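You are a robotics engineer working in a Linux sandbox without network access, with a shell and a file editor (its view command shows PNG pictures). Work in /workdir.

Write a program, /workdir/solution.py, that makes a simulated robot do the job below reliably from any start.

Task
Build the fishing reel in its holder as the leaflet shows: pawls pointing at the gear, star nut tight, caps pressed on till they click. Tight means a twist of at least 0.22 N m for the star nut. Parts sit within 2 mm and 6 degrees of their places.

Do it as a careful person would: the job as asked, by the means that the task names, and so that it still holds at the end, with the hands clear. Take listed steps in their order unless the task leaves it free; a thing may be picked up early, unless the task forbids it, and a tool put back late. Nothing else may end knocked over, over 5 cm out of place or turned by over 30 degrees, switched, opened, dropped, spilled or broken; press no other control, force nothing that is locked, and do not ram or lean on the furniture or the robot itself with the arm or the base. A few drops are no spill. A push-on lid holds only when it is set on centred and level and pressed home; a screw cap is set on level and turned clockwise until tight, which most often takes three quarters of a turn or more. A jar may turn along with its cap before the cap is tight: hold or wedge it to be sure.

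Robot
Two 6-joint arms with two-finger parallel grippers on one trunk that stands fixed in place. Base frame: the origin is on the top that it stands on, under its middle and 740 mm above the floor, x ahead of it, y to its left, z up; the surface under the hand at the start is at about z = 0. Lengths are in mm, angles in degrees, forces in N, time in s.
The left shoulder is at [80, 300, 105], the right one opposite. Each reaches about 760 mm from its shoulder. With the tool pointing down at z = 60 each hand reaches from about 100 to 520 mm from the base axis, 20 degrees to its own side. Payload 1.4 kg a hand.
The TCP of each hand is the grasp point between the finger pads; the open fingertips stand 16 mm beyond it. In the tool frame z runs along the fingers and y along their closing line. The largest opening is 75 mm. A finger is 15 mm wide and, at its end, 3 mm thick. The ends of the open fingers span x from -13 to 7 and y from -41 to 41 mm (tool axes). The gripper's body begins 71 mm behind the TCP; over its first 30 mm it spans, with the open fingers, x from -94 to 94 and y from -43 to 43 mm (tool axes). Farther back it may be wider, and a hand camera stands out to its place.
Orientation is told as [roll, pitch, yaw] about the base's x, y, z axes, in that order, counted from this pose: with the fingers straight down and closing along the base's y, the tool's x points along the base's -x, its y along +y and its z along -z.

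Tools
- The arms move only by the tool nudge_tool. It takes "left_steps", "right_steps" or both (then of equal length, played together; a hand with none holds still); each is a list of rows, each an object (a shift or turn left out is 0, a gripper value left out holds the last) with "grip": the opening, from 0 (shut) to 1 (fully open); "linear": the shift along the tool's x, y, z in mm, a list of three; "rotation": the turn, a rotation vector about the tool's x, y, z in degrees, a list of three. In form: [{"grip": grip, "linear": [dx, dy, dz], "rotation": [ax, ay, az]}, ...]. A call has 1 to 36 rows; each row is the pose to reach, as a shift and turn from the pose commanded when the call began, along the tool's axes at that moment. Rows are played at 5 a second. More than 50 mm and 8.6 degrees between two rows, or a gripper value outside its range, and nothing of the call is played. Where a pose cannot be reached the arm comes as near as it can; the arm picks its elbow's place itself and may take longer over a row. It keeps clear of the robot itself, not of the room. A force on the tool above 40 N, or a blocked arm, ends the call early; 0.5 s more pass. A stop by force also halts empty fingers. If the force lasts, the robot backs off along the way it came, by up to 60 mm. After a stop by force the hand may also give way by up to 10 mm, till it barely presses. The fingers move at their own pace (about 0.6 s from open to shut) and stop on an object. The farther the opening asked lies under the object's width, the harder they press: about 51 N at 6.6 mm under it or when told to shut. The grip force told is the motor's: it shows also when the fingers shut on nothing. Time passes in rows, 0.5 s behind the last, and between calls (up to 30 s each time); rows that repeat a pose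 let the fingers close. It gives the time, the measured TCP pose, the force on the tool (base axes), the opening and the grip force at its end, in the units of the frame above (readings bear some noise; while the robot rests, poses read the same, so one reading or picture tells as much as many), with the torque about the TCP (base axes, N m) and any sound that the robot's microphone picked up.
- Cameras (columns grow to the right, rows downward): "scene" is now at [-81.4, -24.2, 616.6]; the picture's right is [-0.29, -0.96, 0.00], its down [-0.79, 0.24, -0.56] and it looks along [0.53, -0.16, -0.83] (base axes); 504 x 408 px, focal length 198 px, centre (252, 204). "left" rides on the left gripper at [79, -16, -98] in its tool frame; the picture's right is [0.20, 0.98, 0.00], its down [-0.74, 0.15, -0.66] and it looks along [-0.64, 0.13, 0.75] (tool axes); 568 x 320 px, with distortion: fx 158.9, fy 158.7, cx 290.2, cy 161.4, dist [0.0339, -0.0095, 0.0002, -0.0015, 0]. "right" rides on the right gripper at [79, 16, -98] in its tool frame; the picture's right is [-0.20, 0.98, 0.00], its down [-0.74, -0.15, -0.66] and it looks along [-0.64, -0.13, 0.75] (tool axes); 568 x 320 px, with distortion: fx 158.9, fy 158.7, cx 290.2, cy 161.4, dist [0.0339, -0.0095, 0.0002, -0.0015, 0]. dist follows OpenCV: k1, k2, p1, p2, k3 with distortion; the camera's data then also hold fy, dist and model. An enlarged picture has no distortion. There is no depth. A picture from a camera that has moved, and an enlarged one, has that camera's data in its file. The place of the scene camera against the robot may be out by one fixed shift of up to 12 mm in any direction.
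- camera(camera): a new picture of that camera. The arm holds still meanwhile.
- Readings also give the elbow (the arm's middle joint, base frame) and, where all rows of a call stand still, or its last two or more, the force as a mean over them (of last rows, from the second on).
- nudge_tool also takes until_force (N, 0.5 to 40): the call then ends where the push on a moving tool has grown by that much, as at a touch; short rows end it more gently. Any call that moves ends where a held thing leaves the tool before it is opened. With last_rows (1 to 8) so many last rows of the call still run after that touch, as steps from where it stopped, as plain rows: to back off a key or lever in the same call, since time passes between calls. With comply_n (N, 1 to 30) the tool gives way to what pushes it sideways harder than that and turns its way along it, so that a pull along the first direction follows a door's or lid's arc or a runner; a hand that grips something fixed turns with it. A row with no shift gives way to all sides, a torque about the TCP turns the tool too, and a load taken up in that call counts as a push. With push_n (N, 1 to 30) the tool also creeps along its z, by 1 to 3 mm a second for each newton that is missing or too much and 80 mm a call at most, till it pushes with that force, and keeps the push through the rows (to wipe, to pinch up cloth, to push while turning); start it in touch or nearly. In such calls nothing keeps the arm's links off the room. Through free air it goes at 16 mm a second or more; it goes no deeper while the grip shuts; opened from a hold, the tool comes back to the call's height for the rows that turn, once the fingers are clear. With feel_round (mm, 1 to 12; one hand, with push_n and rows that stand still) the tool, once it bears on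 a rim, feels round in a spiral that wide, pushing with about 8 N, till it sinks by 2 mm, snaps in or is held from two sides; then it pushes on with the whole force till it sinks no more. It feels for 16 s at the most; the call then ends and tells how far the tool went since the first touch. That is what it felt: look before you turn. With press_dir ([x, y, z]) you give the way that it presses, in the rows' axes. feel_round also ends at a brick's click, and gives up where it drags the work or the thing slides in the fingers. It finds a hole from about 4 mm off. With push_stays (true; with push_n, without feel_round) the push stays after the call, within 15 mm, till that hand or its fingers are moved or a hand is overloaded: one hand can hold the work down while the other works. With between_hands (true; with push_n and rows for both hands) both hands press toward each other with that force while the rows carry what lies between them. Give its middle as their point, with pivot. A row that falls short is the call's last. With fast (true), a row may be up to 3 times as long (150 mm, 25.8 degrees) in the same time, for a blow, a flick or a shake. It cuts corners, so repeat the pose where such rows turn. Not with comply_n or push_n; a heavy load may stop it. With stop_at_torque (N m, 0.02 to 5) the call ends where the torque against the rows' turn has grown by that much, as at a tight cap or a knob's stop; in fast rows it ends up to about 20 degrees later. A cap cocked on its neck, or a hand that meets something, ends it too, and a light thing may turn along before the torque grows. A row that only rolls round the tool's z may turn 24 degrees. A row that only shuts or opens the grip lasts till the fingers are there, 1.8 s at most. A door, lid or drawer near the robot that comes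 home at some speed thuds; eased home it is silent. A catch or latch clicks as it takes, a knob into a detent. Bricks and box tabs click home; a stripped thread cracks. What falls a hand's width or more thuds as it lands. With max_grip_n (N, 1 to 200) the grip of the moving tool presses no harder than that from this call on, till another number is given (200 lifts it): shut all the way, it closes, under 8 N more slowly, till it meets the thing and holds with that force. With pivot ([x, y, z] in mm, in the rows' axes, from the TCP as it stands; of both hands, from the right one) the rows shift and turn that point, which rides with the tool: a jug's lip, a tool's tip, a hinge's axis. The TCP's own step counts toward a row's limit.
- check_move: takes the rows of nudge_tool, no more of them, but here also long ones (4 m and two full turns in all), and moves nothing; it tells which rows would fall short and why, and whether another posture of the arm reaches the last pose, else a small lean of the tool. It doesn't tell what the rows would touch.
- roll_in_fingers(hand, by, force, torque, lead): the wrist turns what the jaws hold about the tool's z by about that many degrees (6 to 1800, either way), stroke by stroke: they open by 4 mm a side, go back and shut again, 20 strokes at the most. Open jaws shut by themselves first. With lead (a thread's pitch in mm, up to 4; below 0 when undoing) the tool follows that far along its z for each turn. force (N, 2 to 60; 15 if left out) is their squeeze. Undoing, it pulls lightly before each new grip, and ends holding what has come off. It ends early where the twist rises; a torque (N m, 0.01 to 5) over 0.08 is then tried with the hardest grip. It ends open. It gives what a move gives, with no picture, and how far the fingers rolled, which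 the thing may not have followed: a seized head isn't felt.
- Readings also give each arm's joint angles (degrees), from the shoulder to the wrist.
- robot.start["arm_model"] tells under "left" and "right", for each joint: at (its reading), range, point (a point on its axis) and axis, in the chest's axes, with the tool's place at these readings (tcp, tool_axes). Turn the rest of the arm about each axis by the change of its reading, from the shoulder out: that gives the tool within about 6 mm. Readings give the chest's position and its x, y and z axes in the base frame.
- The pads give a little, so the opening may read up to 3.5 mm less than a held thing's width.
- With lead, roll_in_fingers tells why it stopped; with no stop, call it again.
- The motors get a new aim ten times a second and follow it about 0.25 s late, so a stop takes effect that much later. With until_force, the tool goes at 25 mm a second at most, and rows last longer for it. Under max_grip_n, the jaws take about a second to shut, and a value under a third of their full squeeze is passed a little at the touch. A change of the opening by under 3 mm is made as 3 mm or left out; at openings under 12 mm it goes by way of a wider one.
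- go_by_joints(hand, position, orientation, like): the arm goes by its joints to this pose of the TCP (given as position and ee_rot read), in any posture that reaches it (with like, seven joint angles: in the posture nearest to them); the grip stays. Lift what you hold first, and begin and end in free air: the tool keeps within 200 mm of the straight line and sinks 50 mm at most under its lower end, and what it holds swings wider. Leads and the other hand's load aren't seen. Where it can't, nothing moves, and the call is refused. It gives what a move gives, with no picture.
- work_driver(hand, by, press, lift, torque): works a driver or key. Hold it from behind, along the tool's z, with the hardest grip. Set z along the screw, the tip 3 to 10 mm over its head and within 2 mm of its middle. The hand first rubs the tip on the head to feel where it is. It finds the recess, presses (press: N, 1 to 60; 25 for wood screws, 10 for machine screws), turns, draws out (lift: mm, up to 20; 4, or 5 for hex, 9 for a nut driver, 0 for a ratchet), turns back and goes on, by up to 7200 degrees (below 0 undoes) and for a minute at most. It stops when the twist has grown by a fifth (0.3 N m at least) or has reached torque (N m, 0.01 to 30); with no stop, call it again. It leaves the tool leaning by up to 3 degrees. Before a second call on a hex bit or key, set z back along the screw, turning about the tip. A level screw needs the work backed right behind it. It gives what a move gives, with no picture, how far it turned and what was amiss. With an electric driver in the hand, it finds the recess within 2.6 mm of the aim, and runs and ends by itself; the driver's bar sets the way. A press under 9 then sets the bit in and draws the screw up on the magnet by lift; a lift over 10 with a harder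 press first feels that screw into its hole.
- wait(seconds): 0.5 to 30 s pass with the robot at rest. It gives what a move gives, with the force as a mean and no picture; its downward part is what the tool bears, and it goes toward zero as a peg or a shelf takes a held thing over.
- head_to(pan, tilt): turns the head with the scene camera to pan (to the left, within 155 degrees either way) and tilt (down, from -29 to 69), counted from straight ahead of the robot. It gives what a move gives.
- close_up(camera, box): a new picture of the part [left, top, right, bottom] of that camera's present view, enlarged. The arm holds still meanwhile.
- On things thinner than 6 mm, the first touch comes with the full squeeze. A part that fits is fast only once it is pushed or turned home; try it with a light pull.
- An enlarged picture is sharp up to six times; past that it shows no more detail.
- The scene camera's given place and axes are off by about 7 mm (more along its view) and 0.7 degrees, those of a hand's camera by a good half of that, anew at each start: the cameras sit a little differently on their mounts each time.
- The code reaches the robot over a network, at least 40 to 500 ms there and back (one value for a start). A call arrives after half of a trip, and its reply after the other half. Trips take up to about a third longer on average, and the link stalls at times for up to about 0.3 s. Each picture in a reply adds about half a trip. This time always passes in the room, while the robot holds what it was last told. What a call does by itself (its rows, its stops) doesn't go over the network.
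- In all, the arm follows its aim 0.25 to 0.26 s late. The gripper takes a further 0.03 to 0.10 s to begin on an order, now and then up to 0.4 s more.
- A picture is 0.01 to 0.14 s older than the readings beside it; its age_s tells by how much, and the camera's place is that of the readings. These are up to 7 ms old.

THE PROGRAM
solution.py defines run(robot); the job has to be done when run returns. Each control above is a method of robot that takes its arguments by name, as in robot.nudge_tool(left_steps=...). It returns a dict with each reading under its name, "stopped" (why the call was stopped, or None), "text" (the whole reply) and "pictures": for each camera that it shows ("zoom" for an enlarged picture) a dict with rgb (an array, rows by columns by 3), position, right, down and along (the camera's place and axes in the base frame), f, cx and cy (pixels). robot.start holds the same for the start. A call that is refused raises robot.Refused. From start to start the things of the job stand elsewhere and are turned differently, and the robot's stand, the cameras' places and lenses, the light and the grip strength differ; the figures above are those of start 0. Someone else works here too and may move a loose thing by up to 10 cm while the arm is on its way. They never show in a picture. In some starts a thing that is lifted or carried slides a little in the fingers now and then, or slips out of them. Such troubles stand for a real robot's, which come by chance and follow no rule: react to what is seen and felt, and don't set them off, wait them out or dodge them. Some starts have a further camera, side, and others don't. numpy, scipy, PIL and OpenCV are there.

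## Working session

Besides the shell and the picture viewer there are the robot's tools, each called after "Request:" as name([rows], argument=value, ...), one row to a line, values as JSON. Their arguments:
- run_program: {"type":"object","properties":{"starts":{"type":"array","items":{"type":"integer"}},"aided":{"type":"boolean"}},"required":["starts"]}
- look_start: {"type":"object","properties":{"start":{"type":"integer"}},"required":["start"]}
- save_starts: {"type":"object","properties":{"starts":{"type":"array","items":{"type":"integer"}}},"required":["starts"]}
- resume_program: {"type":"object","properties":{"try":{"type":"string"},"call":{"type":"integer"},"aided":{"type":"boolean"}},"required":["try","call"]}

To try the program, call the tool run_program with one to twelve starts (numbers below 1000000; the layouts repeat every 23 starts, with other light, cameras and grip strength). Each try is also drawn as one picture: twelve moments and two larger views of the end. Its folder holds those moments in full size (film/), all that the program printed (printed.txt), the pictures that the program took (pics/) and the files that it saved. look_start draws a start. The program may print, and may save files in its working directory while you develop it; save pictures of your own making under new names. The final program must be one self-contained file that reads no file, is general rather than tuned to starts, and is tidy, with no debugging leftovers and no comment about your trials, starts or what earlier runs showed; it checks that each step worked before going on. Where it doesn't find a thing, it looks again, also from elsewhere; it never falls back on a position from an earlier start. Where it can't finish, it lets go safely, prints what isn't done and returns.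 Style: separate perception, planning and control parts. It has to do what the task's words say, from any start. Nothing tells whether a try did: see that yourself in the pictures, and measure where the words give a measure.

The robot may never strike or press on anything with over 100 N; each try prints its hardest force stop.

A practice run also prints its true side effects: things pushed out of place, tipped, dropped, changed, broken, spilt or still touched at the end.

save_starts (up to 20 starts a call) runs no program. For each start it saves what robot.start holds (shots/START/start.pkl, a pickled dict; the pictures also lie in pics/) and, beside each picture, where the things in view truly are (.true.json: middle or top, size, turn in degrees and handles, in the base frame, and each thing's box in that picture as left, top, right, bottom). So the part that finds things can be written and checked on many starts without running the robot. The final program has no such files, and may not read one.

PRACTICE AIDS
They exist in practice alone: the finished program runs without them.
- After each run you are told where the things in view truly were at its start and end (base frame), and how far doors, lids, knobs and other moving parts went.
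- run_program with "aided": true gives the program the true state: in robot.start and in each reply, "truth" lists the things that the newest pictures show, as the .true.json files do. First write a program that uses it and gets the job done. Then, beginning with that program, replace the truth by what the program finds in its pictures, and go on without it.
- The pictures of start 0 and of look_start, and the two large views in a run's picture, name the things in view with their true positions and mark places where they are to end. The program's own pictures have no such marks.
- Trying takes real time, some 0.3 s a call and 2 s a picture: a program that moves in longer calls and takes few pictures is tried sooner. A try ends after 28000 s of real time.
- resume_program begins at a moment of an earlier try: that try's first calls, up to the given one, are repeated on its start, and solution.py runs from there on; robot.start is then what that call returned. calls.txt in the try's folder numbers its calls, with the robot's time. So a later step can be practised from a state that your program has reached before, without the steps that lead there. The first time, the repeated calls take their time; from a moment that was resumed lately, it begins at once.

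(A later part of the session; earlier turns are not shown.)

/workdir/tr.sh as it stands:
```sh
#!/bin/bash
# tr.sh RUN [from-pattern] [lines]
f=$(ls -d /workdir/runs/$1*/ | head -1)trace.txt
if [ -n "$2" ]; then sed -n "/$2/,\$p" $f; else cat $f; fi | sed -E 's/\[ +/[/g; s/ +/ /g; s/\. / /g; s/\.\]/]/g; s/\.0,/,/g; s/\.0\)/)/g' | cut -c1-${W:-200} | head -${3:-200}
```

Request:
run_program(starts=[0,1,2,4,5,6,7,9,12,13,15,17], aided=true)

```text
start 0: the program ran to its end; ended at 308 s after 222 calls; force stops 0; side effects: none; picture: runs/027_start0/film.png
truly, at the start (base frame, mm): reel back plate middle [184.0, -76.0, 49.0], turned 140.0 degrees; check pawl middle [107.0, 82.0, 5.0], turned -32.0 degrees; ratchet gear middle [70.0, 152.0, 5.0], turned 41.0 degrees; ball bearing middle [520.0, -95.0, 4.0], turned 180.0 degrees; line spool middle [628.0, -484.0, 29.0], turned 125.0 degrees; ball bearing middle [349.0, -14.0, 4.0], turned -120.0 degrees; cork washer middle [633.0, -281.0, 17.0], turned -59.0 degrees; pressure plate middle [353.0, -442.0, 4.0], turned 97.0 degrees; spacer sleeve middle [815.0, -326.0, 6.0], turned -22.0 degrees; reel handle middle [764.0, -285.0, 13.0], turned 85.0 degrees; reel handle middle [571.0, -165.0, 13.0], turned -42.0 degrees; line guard middle [391.0, -70.0, 21.0], turned 149.0 degrees; star nut middle [455.0, -388.0, 6.0], turned 153.0 degrees; spindle cap middle [687.0, -345.0, 7.0], turned 49.0 degrees; handle cap middle [493.0, -63.0, 7.0], turned 124.0 degrees; sea line box middle [354.0, 354.0, 55.0], turned -37.0 degrees
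truly, at the end (base frame, mm): reel back plate middle [402.0, -206.0, 67.0], turned -45.0 degrees; ratchet gear middle [70.0, 152.0, 5.0], turned 41.0 degrees; ball bearing middle [520.0, -95.0, 4.0], turned 180.0 degrees; line spool middle [628.0, -484.0, 29.0], turned 125.0 degrees; ball bearing middle [349.0, -14.0, 4.0], turned -120.0 degrees; cork washer middle [633.0, -281.0, 17.0], turned -59.0 degrees; pressure plate middle [353.0, -442.0, 4.0], turned 97.0 degrees; spacer sleeve middle [815.0, -326.0, 6.0], turned -22.0 degrees; reel handle middle [764.0, -285.0, 13.0], turned 85.0 degrees; reel handle middle [571.0, -165.0, 13.0], turned -42.0 degrees; line guard middle [391.0, -70.0, 21.0], turned 149.0 degrees; star nut middle [455.0, -388.0, 6.0], turned 153.0 degrees; handle cap middle [256.0, 100.0, 7.0], turned -21.0 degrees; handle cap middle [493.0, -63.0, 7.0], turned 124.0 degrees; sea line box middle [354.0, 354.0, 55.0], turned -37.0 degrees
258 once more: the arm was stopped on its way
264 once more: the arm was stopped on its way
274 once more: the arm was stopped on its way
284 once more: the arm was stopped on its way
293 once more: the arm was stopped on its way
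296 once more: the arm was stopped on its way
298 once more: the arm was stopped on its way
301 once more: the arm was stopped on its way
303 once more: the arm was stopped on its way
306 once more: the arm was stopped on its way
306 Stopped: the gear isn't fitted. Not done: gear, bearing, spool, bearing, cork washer, pressure plate, sleeve, star nut, spindle cap, handle, handle, handle cap, handle cap, line guard

start 1: the program ran to its end; ended at 537 s after 528 calls; force stops 0; side effects: reel gear is still touched; picture: runs/027_start1/film.png
truly, at the start (base frame, mm): reel back plate middle [142.0, -58.0, 49.0], turned -1.0 degrees; check pawl middle [152.0, 119.0, 5.0], turned 76.0 degrees; check pawl middle [417.0, -47.0, 5.0], turned 173.0 degrees; ratchet gear middle [297.0, 140.0, 5.0], turned 104.0 degrees; ball bearing middle [359.0, 70.0, 4.0], turned 59.0 degrees; line spool middle [160.0, -623.0, 29.0], turned -78.0 degrees; ball bearing middle [393.0, -137.0, 4.0], turned -74.0 degrees; cork washer middle [449.0, -244.0, 17.0], turned -52.0 degrees; pressure plate middle [453.0, -369.0, 4.0], turned 41.0 degrees; spacer sleeve middle [366.0, -270.0, 6.0], turned 124.0 degrees; reel handle middle [422.0, -609.0, 13.0], turned 94.0 degrees; reel handle middle [354.0, -446.0, 13.0], turned 14.0 degrees; line guard middle [432.0, 88.0, 21.0], turned -158.0 degrees; spindle cap middle [373.0, -528.0, 7.0], turned 153.0 degrees; handle cap middle [348.0, 0.0, 7.0], turned -53.0 degrees; handle cap middle [308.0, 52.0, 7.0], turned -42.0 degrees
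truly, at the end (base frame, mm): reel back plate middle [290.0, -180.0, 67.0], turned -90.0 degrees; check pawl middle [286.0, -150.0, 29.0], turned -90.0 degrees; check pawl middle [286.0, -212.0, 29.0], turned 87.0 degrees; ratchet gear middle [23.0, 527.0, 193.0], turned -119.0 degrees; ball bearing middle [359.0, 70.0, 4.0], turned 59.0 degrees; line spool middle [160.0, -623.0, 29.0], turned -78.0 degrees; ball bearing middle [393.0, -137.0, 4.0], turned -74.0 degrees; cork washer middle [449.0, -244.0, 17.0], turned -52.0 degrees; pressure plate middle [453.0, -369.0, 4.0], turned 41.0 degrees; spacer sleeve middle [366.0, -270.0, 6.0], turned 124.0 degrees; line guard middle [432.0, 88.0, 21.0], turned -158.0 degrees; star nut middle [189.0, -403.0, 6.0], turned -122.0 degrees; handle cap middle [348.0, 0.0, 7.0], turned -53.0 degrees; handle cap middle [308.0, 52.0, 7.0], turned -42.0 degrees
380 once more: the gear won't go on
427 once more: the gear won't go on
473 once more: the gear won't go on
521 once more: the gear won't go on
537 
    ~~~~~~~~~~~^^^^^^
  File "solution.py", line 2742, in <lambda>
    old=getattr(cls,name);setattr(cls,name,lambda *a,**k:f(old,*a,**k));return f
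                                                         ~^^^^^^^^^^^^
  File "solution.py", line 2827, in _
    T('==== FIT',SEATS.index(seat),seat.kind.name,'call',s.robot.n,'cpu',int(time.process_time()));return old(s,seat)
                                                                                                          ~~~^^^^^^^^
  File "solution.py", line 2689, in fit
    self.insert(self.fitter, seat)
    ~~~~~~~~~~~^^^^^^^^^^^^^^^^^^^
  File "solution.py", line 2521, in insert
    self.sight_seat(arm, seat)
    ~~~~~~~~~~~~~~~^^^^^^^^^^^
  File "solution.py", line 2490, in sight_seat
    view.blockers.append((arm.load.kind.shape, arm.grasp.part))
    ^^^^^^^^^^^^^
AttributeError: 'NoneType' object has no attribute 'blockers'

start 2: the program ran to its end; ended at 852 s after 587 calls; force stops 0; side effects: none; picture: runs/027_start2/film.png
truly, at the start (base frame, mm): reel back plate middle [381.0, 310.0, 49.0], turned -69.0 degrees; check pawl middle [275.0, 447.0, 5.0], turned -113.0 degrees; ratchet gear middle [582.0, 357.0, 5.0], turned -23.0 degrees; ball bearing middle [533.0, 398.0, 4.0], turned -103.0 degrees; line spool middle [-79.0, -99.0, 29.0], turned -126.0 degrees; ball bearing middle [695.0, 330.0, 4.0], turned 150.0 degrees; cork washer middle [304.0, -34.0, 17.0], turned -142.0 degrees; pressure plate middle [381.0, 80.0, 4.0], turned -33.0 degrees; spacer sleeve middle [399.0, 2.0, 6.0], turned -176.0 degrees; reel handle middle [167.0, 204.0, 13.0], turned 74.0 degrees; reel handle middle [146.0, 5.0, 13.0], turned -44.0 degrees; line guard middle [198.0, 462.0, 21.0], turned 73.0 degrees; star nut middle [143.0, 127.0, 6.0], turned -119.0 degrees; spindle cap middle [164.0, -157.0, 7.0], turned 95.0 degrees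; handle cap middle [581.0, 244.0, 7.0], turned -55.0 degrees; handle cap middle [549.0, 143.0, 7.0], turned 128.0 degrees
truly, at the end (base frame, mm): reel back plate middle [290.0, 163.0, 67.0], turned -135.0 degrees; check pawl middle [265.0, 144.0, 29.0], turned 44.0 degrees; check pawl middle [309.0, 188.0, 29.0], turned -134.0 degrees; ratchet gear middle [287.0, 166.0, 30.0], turned -69.0 degrees; ball bearing middle [288.0, 166.0, 38.0], turned -135.0 degrees; line spool middle [-79.0, -99.0, 29.0], turned -126.0 degrees; ball bearing middle [695.0, 330.0, 4.0], turned 150.0 degrees; cork washer middle [296.0, 16.0, 17.0], turned -158.0 degrees; pressure plate middle [381.0, 80.0, 4.0], turned -33.0 degrees; spacer sleeve middle [382.0, 37.0, 6.0], turned -172.0 degrees; reel handle middle [167.0, 204.0, 13.0], turned 74.0 degrees; reel handle middle [146.0, 5.0, 13.0], turned -44.0 degrees; star nut middle [143.0, 127.0, 6.0], turned -119.0 degrees; spindle cap middle [164.0, -157.0, 7.0], turned 95.0 degrees; handle cap middle [581.0, 244.0, 7.0], turned -55.0 degrees; handle cap middle [549.0, 143.0, 7.0], turned 128.0 degrees
626 once more: the pawl slipped out of the fingers
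828 once more: the arm was stopped on its way
830 once more: the arm was stopped on its way
830 once more: no place to look from
830 once more: no place to look from
830 once more: no place to look from
830 once more: no place to look from
830 once more: no place to look from
830 once more: no place to look from
830 once more: no place to look from
830 once more: no place to look from
830 Stopped: the spool isn't fitted. Not done: spool, bearing, cork washer, pressure plate, sleeve, star nut, spindle cap, handle, handle, handle cap, handle cap, line guard

start 4: the program ran to its end; ended at 763 s after 464 calls; force stops 0; side effects: none; picture: runs/027_start4/film.png
truly, at the start (base frame, mm): reel back plate middle [785.0, 308.0, 49.0], turned -43.0 degrees; check pawl middle [471.0, 322.0, 5.0], turned 72.0 degrees; check pawl middle [480.0, 479.0, 5.0], turned 35.0 degrees; ratchet gear middle [610.0, 314.0, 5.0], turned -20.0 degrees; line spool middle [134.0, 76.0, 29.0], turned 108.0 degrees; ball bearing middle [494.0, 33.0, 4.0], turned -143.0 degrees; cork washer middle [380.0, -3.0, 17.0], turned -151.0 degrees; spacer sleeve middle [314.0, -176.0, 6.0], turned -171.0 degrees; reel handle middle [443.0, 54.0, 13.0], turned 82.0 degrees; line guard middle [264.0, 463.0, 21.0], turned -77.0 degrees; spindle cap middle [218.0, -295.0, 7.0], turned -25.0 degrees; handle cap middle [662.0, 248.0, 7.0], turned -76.0 degrees; handle cap middle [478.0, 188.0, 7.0], turned -121.0 degrees; reel grease box middle [325.0, -396.0, 30.0], turned -137.0 degrees; washer rest middle [380.0, -3.0, 8.0], turned -151.0 degrees; leaflet middle [581.0, -71.0, 133.0], turned -133.0 degrees
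truly, at the end (base frame, mm): reel back plate middle [360.0, 163.0, 67.0], turned -135.0 degrees; check pawl middle [335.0, 143.0, 29.0], turned 45.0 degrees; check pawl middle [380.0, 187.0, 29.0], turned -135.0 degrees; ratchet gear middle [357.0, 166.0, 30.0], turned -45.0 degrees; line spool middle [134.0, 76.0, 29.0], turned 108.0 degrees; ball bearing middle [494.0, 33.0, 4.0], turned -143.0 degrees; cork washer middle [380.0, -3.0, 17.0], turned -151.0 degrees; reel handle middle [443.0, 54.0, 13.0], turned 82.0 degrees; line guard middle [261.0, 465.0, 21.0], turned -81.0 degrees; handle cap middle [662.0, 248.0, 7.0], turned -76.0 degrees; handle cap middle [478.0, 188.0, 7.0], turned -121.0 degrees
750 once more: no free way for the arm
751 once more: no free way for the arm
752 once more: no free way for the arm
754 once more: no free way for the arm
755 once more: no free way for the arm
757 once more: no free way for the arm
758 once more: no free way for the arm
759 once more: no free way for the arm
761 once more: no free way for the arm
762 once more: no free way for the arm
762 Stopped: the spool isn't fitted. Not done: spool, bearing, cork washer, pressure plate, sleeve, star nut, spindle cap, handle, handle, handle cap, handle cap, line guard

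start 5: the program ran to its end; ended at 729 s after 534 calls; force stops 0; side effects: none; picture: runs/027_start5/film.png
truly, at the start (base frame, mm): reel back plate middle [184.0, -128.0, 49.0], turned 112.0 degrees; check pawl middle [149.0, 18.0, 5.0], turned -58.0 degrees; check pawl middle [102.0, -35.0, 5.0], turned 116.0 degrees; ratchet gear middle [225.0, 61.0, 5.0], turned 73.0 degrees; ball bearing middle [393.0, -77.0, 4.0], turned 85.0 degrees; line spool middle [509.0, -408.0, 29.0], turned -160.0 degrees; ball bearing middle [296.0, 107.0, 4.0], turned 98.0 degrees; cork washer middle [593.0, -258.0, 17.0], turned -43.0 degrees; pressure plate middle [647.0, -598.0, 4.0], turned 75.0 degrees; spacer sleeve middle [624.0, -210.0, 6.0], turned -47.0 degrees; reel handle middle [506.0, -570.0, 13.0], turned -18.0 degrees; reel handle middle [363.0, -469.0, 13.0], turned -25.0 degrees; line guard middle [50.0, 52.0, 21.0], turned -46.0 degrees; star nut middle [636.0, -343.0, 6.0], turned -173.0 degrees; handle cap middle [357.0, -43.0, 7.0], turned 5.0 degrees; handle cap middle [448.0, -46.0, 7.0], turned -42.0 degrees
truly, at the end (base frame, mm): reel back plate middle [403.0, -205.0, 67.0], turned -45.0 degrees; ball bearing middle [400.0, -208.0, 68.0], turned -20.0 degrees; line spool middle [400.0, -208.0, 65.0], turned 155.0 degrees; cork washer middle [400.0, -208.0, 74.0], turned -30.0 degrees; pressure plate middle [314.0, -350.0, 4.0], turned 92.0 degrees; spacer sleeve middle [624.0, -210.0, 6.0], turned -47.0 degrees; reel handle middle [506.0, -570.0, 13.0], turned -18.0 degrees; reel handle middle [363.0, -469.0, 13.0], turned -25.0 degrees; line guard middle [50.0, 52.0, 21.0], turned -46.0 degrees; star nut middle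 [636.0, -343.0, 6.0], turned -173.0 degrees; spindle cap middle [657.0, -404.0, 7.0], turned 40.0 degrees; handle cap middle [357.0, -43.0, 7.0], turned 5.0 degrees; handle cap middle [448.0, -46.0, 7.0], turned -42.0 degrees; sea line box middle [354.0, 354.0, 55.0], turned -37.0 degrees
728 
    ~~~~~~~~~~~^^^^^^
  File "solution.py", line 2742, in <lambda>
    old=getattr(cls,name);setattr(cls,name,lambda *a,**k:f(old,*a,**k));return f
                                                         ~^^^^^^^^^^^^
  File "solution.py", line 2827, in _
    T('==== FIT',SEATS.index(seat),seat.kind.name,'call',s.robot.n,'cpu',int(time.process_time()));return old(s,seat)
                                                                                                          ~~~^^^^^^^^
  File "solution.py", line 2689, in fit
    self.insert(self.fitter, seat)
    ~~~~~~~~~~~^^^^^^^^^^^^^^^^^^^
  File "solution.py", line 2521, in insert
    self.sight_seat(arm, seat)
    ~~~~~~~~~~~~~~~^^^^^^^^^^^
  File "solution.py", line 2490, in sight_seat
    view.blockers.append((arm.load.kind.shape, arm.grasp.part))
    ^^^^^^^^^^^^^
AttributeError: 'NoneType' object has no attribute 'blockers'

start 6: the program ran to its end; ended at 1377 s after 850 calls; force stops 0; side effects: none; picture: runs/027_start6/film.png
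truly, at the start (base frame, mm): reel back plate middle [273.0, 293.0, 49.0], turned 145.0 degrees; ratchet gear middle [333.0, 555.0, 5.0], turned 114.0 degrees; ball bearing middle [534.0, 518.0, 4.0], turned 91.0 degrees; line spool middle [295.0, -263.0, 29.0], turned -128.0 degrees; ball bearing middle [439.0, 335.0, 4.0], turned 38.0 degrees; cork washer middle [386.0, -11.0, 17.0], turned -112.0 degrees; pressure plate middle [103.0, 37.0, 4.0], turned -31.0 degrees; spacer sleeve middle [482.0, -244.0, 6.0], turned -19.0 degrees; reel handle middle [439.0, -90.0, 13.0], turned -94.0 degrees; reel handle middle [142.0, -102.0, 13.0], turned -113.0 degrees; line guard middle [248.0, 430.0, 21.0], turned 164.0 degrees; star nut middle [257.0, -116.0, 6.0], turned -140.0 degrees; spindle cap middle [439.0, -238.0, 7.0], turned -60.0 degrees; handle cap middle [539.0, 382.0, 7.0], turned 172.0 degrees; handle cap middle [455.0, 193.0, 7.0], turned -1.0 degrees; reel grease box middle [660.0, -300.0, 30.0], turned -92.0 degrees
truly, at the end (base frame, mm): reel back plate middle [289.0, 121.0, 67.0], turned -90.0 degrees; ratchet gear middle [285.0, 121.0, 30.0], turned 22.0 degrees; ball bearing middle [285.0, 121.0, 68.0], turned -13.0 degrees; line spool middle [285.0, 121.0, 65.0], turned -41.0 degrees; ball bearing middle [285.0, 121.0, 38.0], turned -8.0 degrees; cork washer middle [285.0, 121.0, 74.0], turned -101.0 degrees; pressure plate middle [284.0, 120.0, 79.0], turned 0.0 degrees; spacer sleeve middle [284.0, 121.0, 89.0], turned 39.0 degrees; reel handle middle [439.0, -90.0, 13.0], turned -94.0 degrees; reel handle middle [142.0, -102.0, 13.0], turned -113.0 degrees; line guard middle [248.0, 430.0, 21.0], turned 164.0 degrees; star nut middle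 [285.0, 121.0, 110.0], turned -118.0 degrees; spindle cap middle [439.0, -238.0, 7.0], turned -60.0 degrees; handle cap middle [539.0, 382.0, 7.0], turned 172.0 degrees; handle cap middle [455.0, 193.0, 7.0], turned -1.0 degrees
1061 once more: the star nut can't be gripped
1090 once more: the star nut can't be gripped
1117 once more: the star nut can't be gripped
1150 once more: the star nut can't be gripped
1184 once more: the star nut can't be gripped
1220 once more: the star nut can't be gripped
1253 once more: the star nut can't be gripped
1285 once more: the star nut can't be gripped
1321 once more: the star nut can't be gripped
1359 once more: the star nut can't be gripped
1359 Stopped: the star nut isn't fitted. Not done: star nut, spindle cap, handle, handle, handle cap, handle cap, line guard

start 7: the program ran to its end; ended at 739 s after 761 calls; force stops 0; side effects: none; picture: runs/027_start7/film.png
truly, at the start (base frame, mm): reel back plate middle [789.0, 315.0, 49.0], turned -47.0 degrees; check pawl middle [598.0, 294.0, 5.0], turned 11.0 degrees; ratchet gear middle [711.0, 413.0, 5.0], turned -67.0 degrees; ball bearing middle [469.0, 189.0, 4.0], turned 110.0 degrees; line spool middle [172.0, 192.0, 29.0], turned -115.0 degrees; ball bearing middle [534.0, 221.0, 4.0], turned -72.0 degrees; cork washer middle [193.0, -16.0, 17.0], turned -148.0 degrees; pressure plate middle [165.0, -93.0, 4.0], turned -107.0 degrees; spacer sleeve middle [88.0, -29.0, 6.0], turned -91.0 degrees; reel handle middle [325.0, 298.0, 13.0], turned 5.0 degrees; reel handle middle [316.0, -10.0, 13.0], turned 24.0 degrees; line guard middle [420.0, 260.0, 21.0], turned 2.0 degrees; star nut middle [220.0, -220.0, 6.0], turned -32.0 degrees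; spindle cap middle [89.0, -180.0, 7.0], turned -81.0 degrees; handle cap middle [613.0, 227.0, 7.0], turned -149.0 degrees; handle cap middle [514.0, 144.0, 7.0], turned -72.0 degrees
truly, at the end (base frame, mm): reel back plate middle [359.0, 164.0, 67.0], turned -135.0 degrees; check pawl middle [334.0, 145.0, 29.0], turned 44.0 degrees; ratchet gear middle [401.0, 348.0, 5.0], turned -61.0 degrees; ball bearing middle [469.0, 189.0, 4.0], turned 110.0 degrees; line spool middle [172.0, 192.0, 29.0], turned -115.0 degrees; ball bearing middle [534.0, 221.0, 4.0], turned -72.0 degrees; cork washer middle [193.0, -16.0, 17.0], turned -148.0 degrees; pressure plate middle [165.0, -93.0, 4.0], turned -107.0 degrees; spacer sleeve middle [88.0, -29.0, 6.0], turned -91.0 degrees; reel handle middle [325.0, 298.0, 13.0], turned 5.0 degrees; reel handle middle [316.0, -10.0, 13.0], turned 24.0 degrees; line guard middle [420.0, 260.0, 21.0], turned 2.0 degrees; star nut middle [220.0, -220.0, 6.0], turned -32.0 degrees; spindle cap middle [89.0, -180.0, 7.0], turned -81.0 degrees; handle cap middle [613.0, 227.0, 7.0], turned -149.0 degrees; handle cap middle [514.0, 144.0, 7.0], turned -72.0 degrees
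413 once more: the gear won't go on
465 once more: the gear won't go on
512 once more: the gear won't go on
564 once more: the gear won't go on
618 once more: the gear won't go on
667 once more: the gear won't go on
718 once more: the gear won't go on
739 
    ~~~~~~~~~~~^^^^^^
  File "solution.py", line 2742, in <lambda>
    old=getattr(cls,name);setattr(cls,name,lambda *a,**k:f(old,*a,**k));return f
                                                         ~^^^^^^^^^^^^
  File "solution.py", line 2827, in _
    T('==== FIT',SEATS.index(seat),seat.kind.name,'call',s.robot.n,'cpu',int(time.process_time()));return old(s,seat)
                                                                                                          ~~~^^^^^^^^
  File "solution.py", line 2689, in fit
    self.insert(self.fitter, seat)
    ~~~~~~~~~~~^^^^^^^^^^^^^^^^^^^
  File "solution.py", line 2521, in insert
    self.sight_seat(arm, seat)
    ~~~~~~~~~~~~~~~^^^^^^^^^^^
  File "solution.py", line 2490, in sight_seat
    view.blockers.append((arm.load.kind.shape, arm.grasp.part))
    ^^^^^^^^^^^^^
AttributeError: 'NoneType' object has no attribute 'blockers'

start 9: the program ran to its end; ended at 605 s after 700 calls; force stops 0; side effects: reel plate is still touched; picture: runs/027_start9/film.png
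truly, at the start (base frame, mm): reel back plate middle [292.0, 389.0, 49.0], turned 36.0 degrees; check pawl middle [543.0, 375.0, 5.0], turned -83.0 degrees; ratchet gear middle [800.0, 451.0, 5.0], turned 116.0 degrees; ball bearing middle [665.0, 303.0, 4.0], turned 121.0 degrees; line spool middle [165.0, 75.0, 29.0], turned -117.0 degrees; ball bearing middle [431.0, 330.0, 4.0], turned 83.0 degrees; cork washer middle [434.0, 21.0, 17.0], turned -165.0 degrees; pressure plate middle [106.0, -55.0, 4.0], turned -143.0 degrees; spacer sleeve middle [335.0, -89.0, 6.0], turned -141.0 degrees; reel handle middle [76.0, -20.0, 13.0], turned -64.0 degrees; reel handle middle [291.0, -211.0, 13.0], turned -99.0 degrees; line guard middle [500.0, 332.0, 21.0], turned 142.0 degrees; star nut middle [201.0, -129.0, 6.0], turned -76.0 degrees; spindle cap middle [33.0, -104.0, 7.0], turned -124.0 degrees; handle cap middle [503.0, 121.0, 7.0], turned 160.0 degrees; handle cap middle [529.0, 172.0, 7.0], turned 109.0 degrees
truly, at the end (base frame, mm): reel back plate middle [30.0, 509.0, 187.0], turned 129.0 degrees; check pawl middle [543.0, 375.0, 5.0], turned -83.0 degrees; ball bearing middle [665.0, 303.0, 4.0], turned 121.0 degrees; line spool middle [165.0, 75.0, 29.0], turned -117.0 degrees; ball bearing middle [431.0, 330.0, 4.0], turned 83.0 degrees; cork washer middle [434.0, 21.0, 17.0], turned -165.0 degrees; pressure plate middle [106.0, -55.0, 4.0], turned -143.0 degrees; reel handle middle [76.0, -20.0, 13.0], turned -64.0 degrees; reel handle middle [291.0, -211.0, 13.0], turned -99.0 degrees; line guard middle [500.0, 332.0, 21.0], turned 142.0 degrees; star nut middle [201.0, -129.0, 6.0], turned -76.0 degrees; spindle cap middle [33.0, -104.0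, 7.0], turned -124.0 degrees; handle cap middle [503.0, 121.0, 7.0], turned 160.0 degrees; leaflet middle [-171.0, -833.0, 133.0], turned -135.0 degrees; reel grease box middle [325.0, -396.0, 30.0], turned -137.0 degrees; lantern hood middle [-361.0, -544.0, 18.0], turned -135.0 degrees
166 once more: the back plate won't go on
215 once more: the back plate won't go on
263 once more: the back plate won't go on
315 once more: the back plate won't go on
362 once more: the back plate won't go on
406 once more: the back plate won't go on
461 once more: the back plate won't go on
501 once more: the back plate won't go on
550 once more: the back plate won't go on
597 once more: the back plate won't go on
598 Stopped: the back plate isn't fitted. Not done: back plate, pawl, pawl, gear, bearing, spool, bearing, cork washer, pressure plate, sleeve, star nut, spindle cap, handle, handle, handle cap, handle cap, line guard

start 12: the program ran to its end; ended at 165 s after 107 calls; force stops 0; side effects: reel plate is still touched; picture: runs/027_start12/film.png
truly, at the start (base frame, mm): reel back plate middle [644.0, 414.0, 49.0], turned 135.0 degrees; check pawl middle [549.0, 505.0, 5.0], turned 43.0 degrees; ratchet gear middle [785.0, 312.0, 5.0], turned -136.0 degrees; line spool middle [150.0, 110.0, 29.0], turned 67.0 degrees; ball bearing middle [692.0, 260.0, 4.0], turned -128.0 degrees; cork washer middle [399.0, 53.0, 17.0], turned -134.0 degrees; pressure plate middle [314.0, -162.0, 4.0], turned 52.0 degrees; spacer sleeve middle [229.0, 200.0, 6.0], turned -172.0 degrees; reel handle middle [335.0, -45.0, 13.0], turned -75.0 degrees; reel handle middle [163.0, 285.0, 13.0], turned 151.0 degrees; line guard middle [506.0, 448.0, 21.0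], turned 0.0 degrees; star nut middle [279.0, -78.0, 6.0], turned 3.0 degrees; spindle cap middle [211.0, -211.0, 7.0], turned -180.0 degrees; handle cap middle [479.0, 293.0, 7.0], turned -23.0 degrees; handle cap middle [521.0, 210.0, 7.0], turned -164.0 degrees; reel grease box middle [325.0, -325.0, 30.0], turned -137.0 degrees
truly, at the end (base frame, mm): reel back plate middle [0.0, 537.0, 194.0], turned -110.0 degrees; check pawl middle [549.0, 505.0, 5.0], turned 43.0 degrees; ratchet gear middle [785.0, 312.0, 5.0], turned -136.0 degrees; ball bearing middle [779.0, 522.0, 4.0], turned -138.0 degrees; line spool middle [150.0, 110.0, 29.0], turned 67.0 degrees; ball bearing middle [692.0, 260.0, 4.0], turned -128.0 degrees; cork washer middle [399.0, 53.0, 17.0], turned -134.0 degrees; pressure plate middle [314.0, -162.0, 4.0], turned 52.0 degrees; spacer sleeve middle [229.0, 200.0, 6.0], turned -172.0 degrees; reel handle middle [335.0, -45.0, 13.0], turned -75.0 degrees; reel handle middle [163.0, 285.0, 13.0], turned 151.0 degrees; line guard middle [506.0, 448.0, 21.0], turned 0.0 degrees; star nut middle [279.0, -78.0, 6.0], turned 3.0 degrees; spindle cap middle [211.0, -211.0, 7.0], turned -180.0 degrees; handle cap middle [479.0, 293.0, 7.0], turned -23.0 degrees; handle cap middle [521.0, 210.0, 7.0], turned -164.0 degrees
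132 once more: no free way for the arm
134 once more: no free way for the arm
137 once more: no free way for the arm
139 once more: no free way for the arm
141 once more: no free way for the arm
144 once more: no free way for the arm
146 once more: no free way for the arm
149 once more: no free way for the arm
151 once more: no free way for the arm
154 once more: no free way for the arm
156 Stopped: the back plate isn't fitted. Not done: back plate, pawl, pawl, gear, bearing, spool, bearing, cork washer, pressure plate, sleeve, star nut, spindle cap, handle, handle, handle cap, handle cap, line guard

start 13: the program ran to its end; ended at 984 s after 564 calls; force stops 0; side effects: none; picture: runs/027_start13/film.png
truly, at the start (base frame, mm): reel back plate middle [480.0, 312.0, 49.0], turned 85.0 degrees; check pawl middle [375.0, 457.0, 5.0], turned -159.0 degrees; check pawl middle [559.0, 425.0, 5.0], turned 122.0 degrees; ratchet gear middle [562.0, 525.0, 5.0], turned 127.0 degrees; ball bearing middle [291.0, 416.0, 4.0], turned 134.0 degrees; line spool middle [234.0, 265.0, 29.0], turned 137.0 degrees; ball bearing middle [414.0, 491.0, 4.0], turned -98.0 degrees; cork washer middle [308.0, -49.0, 17.0], turned -155.0 degrees; pressure plate middle [295.0, 49.0, 4.0], turned -174.0 degrees; spacer sleeve middle [7.0, -219.0, 6.0], turned 41.0 degrees; reel handle middle [365.0, -83.0, 13.0], turned -167.0 degrees; reel handle middle [82.0, 111.0, 13.0], turned 58.0 degrees; line guard middle [355.0, 524.0, 21.0], turned 110.0 degrees; star nut middle [137.0, 143.0, 6.0], turned -131.0 degrees; spindle cap middle [144.0, -197.0, 7.0], turned -91.0 degrees; handle cap middle [602.0, 114.0, 7.0], turned -92.0 degrees
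truly, at the end (base frame, mm): reel back plate middle [360.0, 164.0, 67.0], turned -136.0 degrees; check pawl middle [335.0, 146.0, 29.0], turned 47.0 degrees; check pawl middle [380.0, 189.0, 29.0], turned -136.0 degrees; ratchet gear middle [358.0, 167.0, 30.0], turned 66.0 degrees; ball bearing middle [357.0, 167.0, 68.0], turned 87.0 degrees; line spool middle [357.0, 167.0, 65.0], turned 68.0 degrees; ball bearing middle [357.0, 167.0, 38.0], turned -144.0 degrees; pressure plate middle [358.0, 167.0, 79.0], turned -144.0 degrees; spacer sleeve middle [7.0, -219.0, 6.0], turned 41.0 degrees; reel handle middle [365.0, -83.0, 13.0], turned -167.0 degrees; reel handle middle [82.0, 111.0, 13.0], turned 58.0 degrees; line guard middle [355.0, 524.0, 21.0], turned 110.0 degrees; star nut middle [137.0, 143.0, 6.0], turned -131.0 degrees; spindle cap middle [144.0, -197.0, 7.0], turned -91.0 degrees; handle cap middle [602.0, 114.0, 7.0], turned -92.0 degrees; handle cap middle [556.0, 131.0, 7.0], turned -97.0 degrees
934 once more: no free way for the arm
938 once more: no free way for the arm
942 once more: no free way for the arm
946 once more: no free way for the arm
951 once more: no free way for the arm
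955 once more: no free way for the arm
959 once more: no free way for the arm
962 once more: no free way for the arm
966 once more: no free way for the arm
970 once more: no free way for the arm
970 Stopped: the sleeve isn't fitted. Not done: sleeve, star nut, spindle cap, handle, handle, handle cap, handle cap, line guard

start 15: the program ran to its end; ended at 336 s after 194 calls; force stops 0; side effects: none; picture: runs/027_start15/film.png
truly, at the start (base frame, mm): reel back plate middle [258.0, -54.0, 49.0], turned 128.0 degrees; line spool middle [345.0, -383.0, 29.0], turned 36.0 degrees; cork washer middle [597.0, -292.0, 17.0], turned -63.0 degrees; pressure plate middle [540.0, -113.0, 4.0], turned -140.0 degrees; spacer sleeve middle [518.0, -477.0, 6.0], turned 75.0 degrees; reel handle middle [807.0, -388.0, 13.0], turned 93.0 degrees; line guard middle [264.0, -317.0, 21.0], turned -64.0 degrees; star nut middle [545.0, -349.0, 6.0], turned -165.0 degrees; spindle cap middle [740.0, -485.0, 7.0], turned 51.0 degrees; handle cap middle [338.0, 88.0, 7.0], turned -114.0 degrees; handle cap middle [420.0, -1.0, 7.0], turned -26.0 degrees; sea line box middle [354.0, 354.0, 55.0], turned -37.0 degrees; washer rest middle [597.0, -292.0, 8.0], turned -63.0 degrees; leaflet middle [647.0, -29.0, 133.0], turned -44.0 degrees
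truly, at the end (base frame, mm): reel back plate middle [403.0, -206.0, 67.0], turned -45.0 degrees; check pawl middle [208.0, -197.0, 5.0], turned 35.0 degrees; check pawl middle [122.0, -70.0, 5.0], turned 44.0 degrees; line spool middle [345.0, -383.0, 29.0], turned 36.0 degrees; cork washer middle [597.0, -292.0, 17.0], turned -63.0 degrees; pressure plate middle [540.0, -113.0, 4.0], turned -140.0 degrees; reel handle middle [807.0, -388.0, 13.0], turned 93.0 degrees; line guard middle [264.0, -317.0, 21.0], turned -64.0 degrees; spindle cap middle [740.0, -485.0, 7.0], turned 51.0 degrees; handle cap middle [338.0, 88.0, 7.0], turned -114.0 degrees; handle cap middle [420.0, -1.0, 7.0], turned -26.0 degrees; sea line box middle [354.0, 354.0, 55.0], turned -37.0 degrees
242 once more: the arm was stopped on its way
263 once more: no free way for the arm
276 once more: the pawl has to be taken anew
320 once more: no place to look from
320 once more: no place to look from
320 once more: no place to look from
320 once more: no place to look from
320 once more: no place to look from
320 once more: no place to look from
320 once more: no place to look from
320 Stopped: the pawl isn't fitted. Not done: pawl, pawl, gear, bearing, spool, bearing, cork washer, pressure plate, sleeve, star nut, spindle cap, handle, handle, handle cap, handle cap, line guard

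start 17: the program ran to its end; ended at 294 s after 172 calls; force stops 0; side effects: none; picture: runs/027_start17/film.png
truly, at the start (base frame, mm): reel back plate middle [267.0, -90.0, 49.0], turned -20.0 degrees; ratchet gear middle [168.0, 108.0, 5.0], turned 164.0 degrees; ball bearing middle [152.0, 31.0, 4.0], turned 111.0 degrees; line spool middle [341.0, -381.0, 29.0], turned -139.0 degrees; ball bearing middle [276.0, 85.0, 4.0], turned 60.0 degrees; cork washer middle [625.0, -220.0, 17.0], turned -44.0 degrees; pressure plate middle [468.0, -107.0, 4.0], turned -153.0 degrees; spacer sleeve middle [634.0, -322.0, 6.0], turned 24.0 degrees; reel handle middle [714.0, -305.0, 13.0], turned -157.0 degrees; line guard middle [145.0, -199.0, 21.0], turned 165.0 degrees; handle cap middle [414.0, 150.0, 7.0], turned 140.0 degrees; handle cap middle [444.0, 24.0, 7.0], turned 166.0 degrees; sea line box middle [354.0, 354.0, 55.0], turned -37.0 degrees; washer rest middle [625.0, -220.0, 8.0], turned -44.0 degrees; leaflet middle [628.0, 30.0, 133.0], turned -45.0 degrees
truly, at the end (base frame, mm): reel back plate middle [402.0, -206.0, 67.0], turned -45.0 degrees; check pawl middle [73.0, -63.0, 5.0], turned -2.0 degrees; ratchet gear middle [168.0, 108.0, 5.0], turned 164.0 degrees; ball bearing middle [152.0, 31.0, 4.0], turned 111.0 degrees; line spool middle [341.0, -381.0, 29.0], turned -139.0 degrees; ball bearing middle [276.0, 85.0, 4.0], turned 60.0 degrees; cork washer middle [625.0, -220.0, 17.0], turned -44.0 degrees; pressure plate middle [468.0, -107.0, 4.0], turned -153.0 degrees; spacer sleeve middle [634.0, -322.0, 6.0], turned 24.0 degrees; reel handle middle [696.0, -560.0, 13.0], turned 167.0 degrees; reel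 handle middle [714.0, -305.0, 13.0], turned -157.0 degrees; line guard middle [145.0, -199.0, 21.0], turned 165.0 degrees; star nut middle [611.0, -485.0, 6.0], turned 143.0 degrees; spindle cap middle [750.0, -471.0, 7.0], turned 111.0 degrees; handle cap middle [414.0, 150.0, 7.0], turned 140.0 degrees; handle cap middle [444.0, 24.0, 7.0], turned 166.0 degrees
185 once more: the pawl slipped out of the fingers
271 once more: the arm was stopped on its way
271 once more: no place to look from
271 once more: no place to look from
271 once more: no place to look from
271 once more: no place to look from
271 once more: no place to look from
271 once more: no place to look from
271 once more: no place to look from
271 once more: no place to look from
271 once more: no place to look from
271 Stopped: the pawl isn't fitted. Not done: pawl, gear, bearing, spool, bearing, cork washer, pressure plate, sleeve, star nut, spindle cap, handle, handle, handle cap, handle cap, line guard
```

```bash
cd /workdir; W=170 ./tr.sh 027_start0 "FIT 3" 26; echo ------; W=150 ./tr.sh 027_start17 "FIT 1" 200 | grep -v "slide" | cut -c1-170 | head -70
```

```text
 248.0 ==== FIT 3 gear call 190 cpu 72
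 248.0 plan gear ('right', np.float64(2), 10)
 248.0 travel right [[375, -183, 69], [73, -80, 79], [85, 120, 79]]
 255.4 follow #79 gear ok 0.57 159 tool [0.7 -2.5 -3 ] [-0.6 -0.1 -0 ] thing [-5.1 6.5] -0.20
 255.4 round #80 ['gear 0.72 [66 158.6]'] err [-0.1 0.1 -0 -1.6 0.2 -0.4 -8.8 -0.6 1 ]
 255.4 plan gear ('right', np.float64(2), 10)
 255.4 PICK right gear [66 158.6 0 ] r 458 way 8 lean 10 spare 6.00
 255.4 travel right [[66, 156, 35]]
 258.0 TEXT right hand out of reach, approached as far as the arm can: row 4 (row 4: the arm would meet the other arm; short by 7.0 mm and 3.0 degrees)
 258.0 PRINT once more: the arm was stopped on its way
 258.0 plan gear ('right', np.float64(2.3), 10)
 258.0 travel right [[65, 103, 114]]
 261.4 follow #81 gear ok 0.65 187 tool [-1.3 0.4 -0.4] [0.1 0.1 0.1] thing [1.8 -0.6] 0.10
 261.4 round #82 ['gear 0.72 [67.8 158 ]'] err [-0.1 0.2 -0.1 -1.7 0.3 -0.4 -9.5 -0.7 0.8]
 261.4 plan gear ('right', np.float64(2.3), 10)
 261.4 PICK right gear [67.8 158 0 ] r 458 way -36 lean 10 spare 6.00
 261.4 travel right [[66, 156, 35]]
 263.9 TEXT right hand out of reach, approached as far as the arm can: row 2 (row 2: the arm would meet the other arm; short by 6.0 mm and 3.0 degrees)
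 263.9 PRINT once more: the arm was stopped on its way
 263.9 plan gear ('right', np.float64(2.4), 10)
 263.9 travel right [[94, 135, 79]]
 268.9 follow #83 gear ok 0.50 192 tool [0.9 1.2 -1.8] [0.1 -0.2 -0.1] thing [-0.7 -1.1] -0.20
 268.9 round #84 ['gear 0.72 [67.1 156.9]'] err [-0.1 0.2 -0.1 -1.8 0.1 -0.5 -9.6 -0 -0.4]
 268.9 plan gear ('right', np.float64(2.3), 10)
 268.9 PICK right gear [67.1 156.9 0 ] r 456 way -36 lean 10 spare 6.00
 268.9 travel right [[65, 155, 35]]
------
 154.2 ==== FIT 1 pawl call 108 cpu 65
 154.2 plan pawl ('right', np.float64(2.1), 3)
 154.2 plan pawl None
 154.2 travel right [[272, -244, 135], [60, -140, 79]]
 160.2 follow #30 pawl ok 0.60 63 tool [-0.1 -1 -0.5] [-0.1 0 0 ] thing [2.5 1.9] 0.30
 160.2 round #31 ['pawl 0.84 [81 -108.7]'] err [0.2 -0.3 -0 -1.6 1 -4.7 -6.1 -1 1.3]
 160.2 plan pawl ('right', np.float64(2.1), 3)
 160.2 PICK right pawl [81 -108.7 0 ] r 192 way -22 lean 3 spare 6.00
 160.2 travel right [[80, -109, 35]]
 162.4 follow #32 pawl ok 0.79 120 tool [-0.1 0.3 0.3] [0.1 -0 0 ] thing [0.2 -0.3] -1.40
 164.0 follow #33 pawl ok 0.74 122 tool [0.1 -0.3 0.1] [0 -0.1 0 ] thing [-0.1 0.1] -0.20
 167.3 felt 3.66
 169.6 TRUTH check pawl (78, -114, 5) -97.00
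 171.2 closed 13.10 54.40
 171.2 TRUTH check pawl (78, -114, 15) -97.00
 172.7 held #34 pawl 0.61 gap 13.10 d [0.4 -0.1 0.6] [0.1 1 0.5] wide 0.64
 172.7 travel right [[276, -260, 150], [436, -232, 150]]
 172.7 TRUTH check pawl (433, -231, 137) 134.00 tilt 3
 180.6 held #35 pawl 0.62 gap 13.10 d [0 -0.2 0.1] [0.1 0.1 0.8] wide 0.67
 180.6 follow #36 holder ok 0.75 380 tool [0.1 0.2 3 ] [0.3 -0.1 -0.1] thing [-0 0] 0.10
 180.6 follow #37 back plate ok 0.69 789 tool [0.2 -0.2 -0.5] [0 0.1 -0 ] thing [0.2 -0.3] -0.00
 180.6 follow #38 back plate ok 0.76 299 tool [0.2 -0.2 -0.1] [0.1 0.1 -0 ] thing [-0 -0.3] 0.00
 180.6 TRUTH check pawl (422, -232, 126) 135.00 tilt 1
 183.2 TRUTH check pawl (422, -231, 29) 142.00
 185.3 TEXT stopped in row 8 (right hand): the held thing left the tool; the commanded pose is now the measured one
 185.3 STOPPED stopped in row 8 (right hand): the held thing left the tool; the commanded pose is now the measured one
 185.3 PRINT once more: the pawl slipped out of the fingers
 189.3 follow #39 holder ok 0.69 415 tool [-0.1 0 0.6] [0.1 0 0 ] thing [0 0] -0.00
 189.3 follow #40 back plate ok 0.65 993 tool [0 -0.3 -0.6] [0 0.1 -0 ] thing [0.1 0.2] 0.10
 189.3 follow #41 back plate ok 0.66 817 tool [0.1 -0.1 -0.2] [0.1 0 -0 ] thing [0 -0.3] 0.00
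 189.3 MEASURE #42 pawl 0.70 82 [-0.4 -0.2 -0.4] 6.70 0.60 rival 0.27
 189.3 TURN 6.70
 189.3 travel right [[425, -233, 59]]
 194.0 follow #43 holder ok 0.64 436 tool [-1 -0.3 -0 ] [-0.1 0.2 -0 ] thing [0 0] 0.10
 194.0 follow #44 back plate ok 0.67 1035 tool [0.1 -0.1 -0.4] [0 0 -0] thing [0.3 0.1] 0.20
 194.0 follow #45 back plate ok 0.67 506 tool [0.1 -0.1 -0.2] [0 0 0] thing [0.1 -0.1] -0.10
 201.9 TRUTH reel back plate (402, -206, 67) -45.00
 201.9 TRUTH check pawl (421, -231, 29) 137.00
 203.5 closed 13.10 54.60
 203.5 TRUTH check pawl (422, -230, 30) 131.00
 205.0 TRUTH check pawl (422, -230, 29) 131.00
 207.9 travel right [[427, -234, 169], [452, -265, 171], [427, -269, 104]]
 216.0 follow #46 holder ok 0.78 434 tool [1 -0.3 0.7] [-0 -0.2 -0 ] thing [-0 0] 0.00
 216.0 follow #47 back plate ok 0.60 621 tool [0.1 -0 -0.2] [0 0 -0] thing [-0.5 0.7] -0.10
 216.0 follow #48 back plate ok 0.65 847 tool [-0.1 0.1 -0.2] [-0 -0 -0] thing [0.2 0.2] 0.30
 216.0 MEASURE #49 pawl 0.66 74 [-0.7 0.3 0.9] -10.80 2.10 rival 0.22
 216.0 TURN -4.39
 216.0 travel right [[452, -265, 171], [428, -231, 170], [425, -232, 59]]
 226.0 follow #50 holder ok 0.67 404 tool [-1.5 2.4 0.1] [0.1 0.2 0.1] thing [0 -0.1] -0.30
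 226.0 follow #51 back plate ok 0.66 1029 tool [0.1 -0.1 -0.4] [-0 0 0] thing [0.1 -0.6] -0.10
 226.0 follow #52 back plate ok 0.64 525 tool [0.1 -0 -0.2] [0 0 0] thing [0.1 -0.2] -0.10
 230.4 TRUTH check pawl (421, -231, 29) 126.00
 231.9 closed 13.10 54.30
 231.9 TRUTH check pawl (422, -232, 29) 130.00
 233.1 TRUTH check pawl (421, -232, 29) 131.00
 235.9 travel right [[426, -232, 169], [452, -264, 171], [427, -268, 104]]
 243.8 follow #53 holder ok 0.78 435 tool [1.4 -2.3 0.8] [-0.3 -0.3 -0.1] thing [-0 0.1] 0.20
 243.8 follow #54 back plate ok 0.59 621 tool [0.1 -0 -0.1] [0 0 0] thing [-0.9 0.2] -0.50
 243.8 follow #55 back plate ok 0.66 843 tool [-0.1 0.1 -0.2] [0 -0 -0] thing [0 0.2] 0.30
 243.8 MEASURE #56 pawl 0.76 59 [-0 -0.2 -0.7] 0.80 0.80 rival 0.25
 243.8 ==== FIT 2 pawl call 163 cpu 72
 243.8 plan pawl None
 243.8 travel right [[17, -523, 207]]
 254.1 travel left [[101, 42, 79]]
 263.6 TRUTH check pawl (73, -63, 5) -2.00
 263.6 follow #57 pawl FAIL 0.37 44 tool [0 0 0] [0 0 0] thing [0 0] 0.00
 263.6 follow #58 bearing ok 0.76 333 tool [2.1 4.8 -1.3] [1 0.5 0.4] thing [-0.1 -1.5] -0.10
 263.6 round #59 ['bearing 0.82 [152.3 29.4]', 'pawl 0.81 [72.3 -51.1]'] err [0.1 -0 0 -0 1.5 -2.2 -0.4 -2 0.2]
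 263.6 plan pawl None
 263.6 PICK left pawl [72.3 -51.1 0 ] r 351 way -62 lean 10 spare 6.00
```

```bash
cd /workdir && W=200 ./tr.sh 027_start17 "263.6 PICK" 14;echo ----; W=170 ./tr.sh 027_start15 "FIT 1" 400 | grep -vE "slide|follow" | head -50; echo ----; W=200 ./tr.sh 027_start2 "FIT 5" 400 | grep -vE "slide|follow" | head -40
```

```text
 263.6 PICK left pawl [72.3 -51.1 0 ] r 351 way -62 lean 10 spare 6.00
 263.6 travel left [[102, 40, 99], [74, -50, 100], [74, -50, 35]]
 271.0 TEXT left hand out of reach, approached as far as the arm can: row 14 (row 14: the arm would meet the robot's body; short by 11.0 mm and 0.0 degrees)
 271.0 PRINT once more: the arm was stopped on its way
 271.0 plan pawl None
 271.0 PRINT once more: no place to look from
 271.0 plan pawl None
 271.0 PRINT once more: no place to look from
 271.0 plan pawl None
 271.0 PRINT once more: no place to look from
 271.0 plan pawl None
 271.0 PRINT once more: no place to look from
 271.0 plan pawl None
 271.0 PRINT once more: no place to look from
----
 232.4 ==== FIT 1 pawl call 138 cpu 88
 232.4 plan pawl None
 232.4 plan pawl None
 232.4 travel right [[50, -97, 79]]
 238.8 round #39 ['pawl 0.74 [68.1 -60.7]'] err [0 -0.1 0 0.9 -0.8 0.4 2.2 1.8 1.2]
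 238.8 plan pawl None
 238.8 PICK right pawl [68.1 -60.7 0 ] r 239 way -12 lean 10 spare 6.00
 238.8 travel right [[67, -62, 35]]
 241.9 TEXT right hand out of reach, approached as far as the arm can: row 3 (row 3: the arm would meet the robot's body; short by 4.0 mm and 1.0 degrees)
 241.9 PRINT once more: the arm was stopped on its way
 241.9 plan pawl None
 241.9 plan pawl None
 241.9 travel right [[43, -109, 114]]
 244.8 round #41 ['pawl 0.74 [68.4 -60.6]'] err [0 -0.2 0 0.8 -0.7 0.4 2.2 1.7 0.6]
 244.8 plan pawl None
 244.8 PICK right pawl [68.4 -60.6 0 ] r 239 way 35 lean 24 spare 6.00
 244.8 travel right [[70, -80, 100], [71, -64, 99], [71, -64, 36]]
 257.8 felt 1.54
 259.9 TRUTH check pawl (65, -63, 5) 102.00
 261.3 closed 13.00 58.20
 261.3 TRUTH check pawl (65, -63, 16) 102.00
 262.8 held #44 pawl 0.57 gap 13.00 d [0.2 -0.1 0.5] [-0.5 -0.2 -1.2] wide 0.38
 262.8 SET_DOWN right [380 -510 0]
 262.8 PRINT once more: no free way for the arm
 262.8 TRUTH check pawl (65, -63, 28) 102.00
 265.0 SET_DOWN right [130 20 0]
 265.0 travel right [[67, -80, 44], [129, 15, 39]]
 265.0 TRUTH check pawl (127, 19, 22) 59.00 tilt 1
 268.6 held #45 pawl 0.76 gap 13.00 d [-0 -0 0.1] [0.4 0.2 1.1] wide 0.79
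 268.6 TRUTH check pawl (128, 16, 9) 60.00
 270.2 TRUTH check pawl (129, 16, 5) 60.00
 271.6 TRUTH check pawl (129, 17, 5) 60.00
 275.9 PRINT once more: the pawl has to be taken anew
 275.9 plan pawl None
 275.9 plan pawl None
 275.9 travel right [[128, 13, 70], [106, -85, 70], [23, -508, 200]]
 286.7 travel left [[153, 146, 154]]
 295.6 round #47 ['pawl 0.74 [126.3 17.2]'] err [-0.1 -0.1 -0.1 -1.1 0.7 2 -2.7 2.1 1 ]
 295.6 plan pawl None
 295.6 PICK left pawl [126.3 17.2 0 ] r 290 way -17 lean 10 spare 6.00
 295.6 travel left [[126, 19, 35]]
 305.7 felt 3.22
 306.7 TRUTH check pawl (129, 17, 5) 61.00
 308.1 closed 13.00 57.50
 308.1 TRUTH check pawl (129, 18, 14) 61.00
 309.6 held #50 pawl 0.62 gap 13.00 d [0.1 0.1 0.6] [0 0.4 -1 ] wide 0.65
 309.6 SET_DOWN left [120 -70 0]
 309.6 travel left [[127, 20, 69], [120, -67, 70], [120, -67, 39]]
 309.6 TRUTH check pawl (121, -71, 22) 44.00
 312.9 held #51 pawl 0.60 gap 13.00 d [-0 -0 0.1] [0.1 0.1 0.2] wide 0.65
----
 816.8 ==== FIT 5 spool call 580 cpu 195
 816.8 plan spool ('left', np.float64(5.7), 31)
 816.8 travel left [[250, 189, 141], [-44, -104, 99], [-44, -104, 94]]
 827.7 TEXT left hand out of reach, approached as far as the arm can: row 29 (row 29: the arm would meet the other arm; short by 11.0 mm and 3.0 degrees)
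 827.7 PRINT once more: the arm was stopped on its way
 827.7 plan spool ('left', np.float64(5.7), 31)
 827.7 travel left [[-44, -104, 94]]
 830.2 TEXT left hand out of reach, approached as far as the arm can: row 1 (row 1: the arm would meet the other arm; short by 8.0 mm and 2.0 degrees)
 830.2 PRINT once more: the arm was stopped on its way
 830.2 plan spool ('right', np.float64(3.6), 31)
 830.2 PRINT once more: no place to look from
 830.2 plan spool ('right', np.float64(3.6), 31)
 830.2 PRINT once more: no place to look from
 830.2 plan spool ('right', np.float64(3.6), 31)
 830.2 PRINT once more: no place to look from
 830.2 plan spool ('right', np.float64(3.6), 31)
 830.2 PRINT once more: no place to look from
 830.2 plan spool ('right', np.float64(3.6), 31)
 830.2 PRINT once more: no place to look from
 830.2 plan spool ('right', np.float64(3.6), 31)
 830.2 PRINT once more: no place to look from
 830.2 plan spool ('right', np.float64(3.6), 31)
 830.2 PRINT once more: no place to look from
 830.2 plan spool ('right', np.float64(3.6), 31)
 830.2 PRINT once more: no place to look from
 830.2 PRINT Stopped: the spool isn't fitted Not done: spool, bearing, cork washer, pressure plate, sleeve, star nut, spindle cap, handle, handle, handle cap, handle cap, line guard
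 830.2 travel left [[12, 522, 209]]
 851.1 travel right [[35, -507, 200]]
 852.3 END cpu 206.86
```

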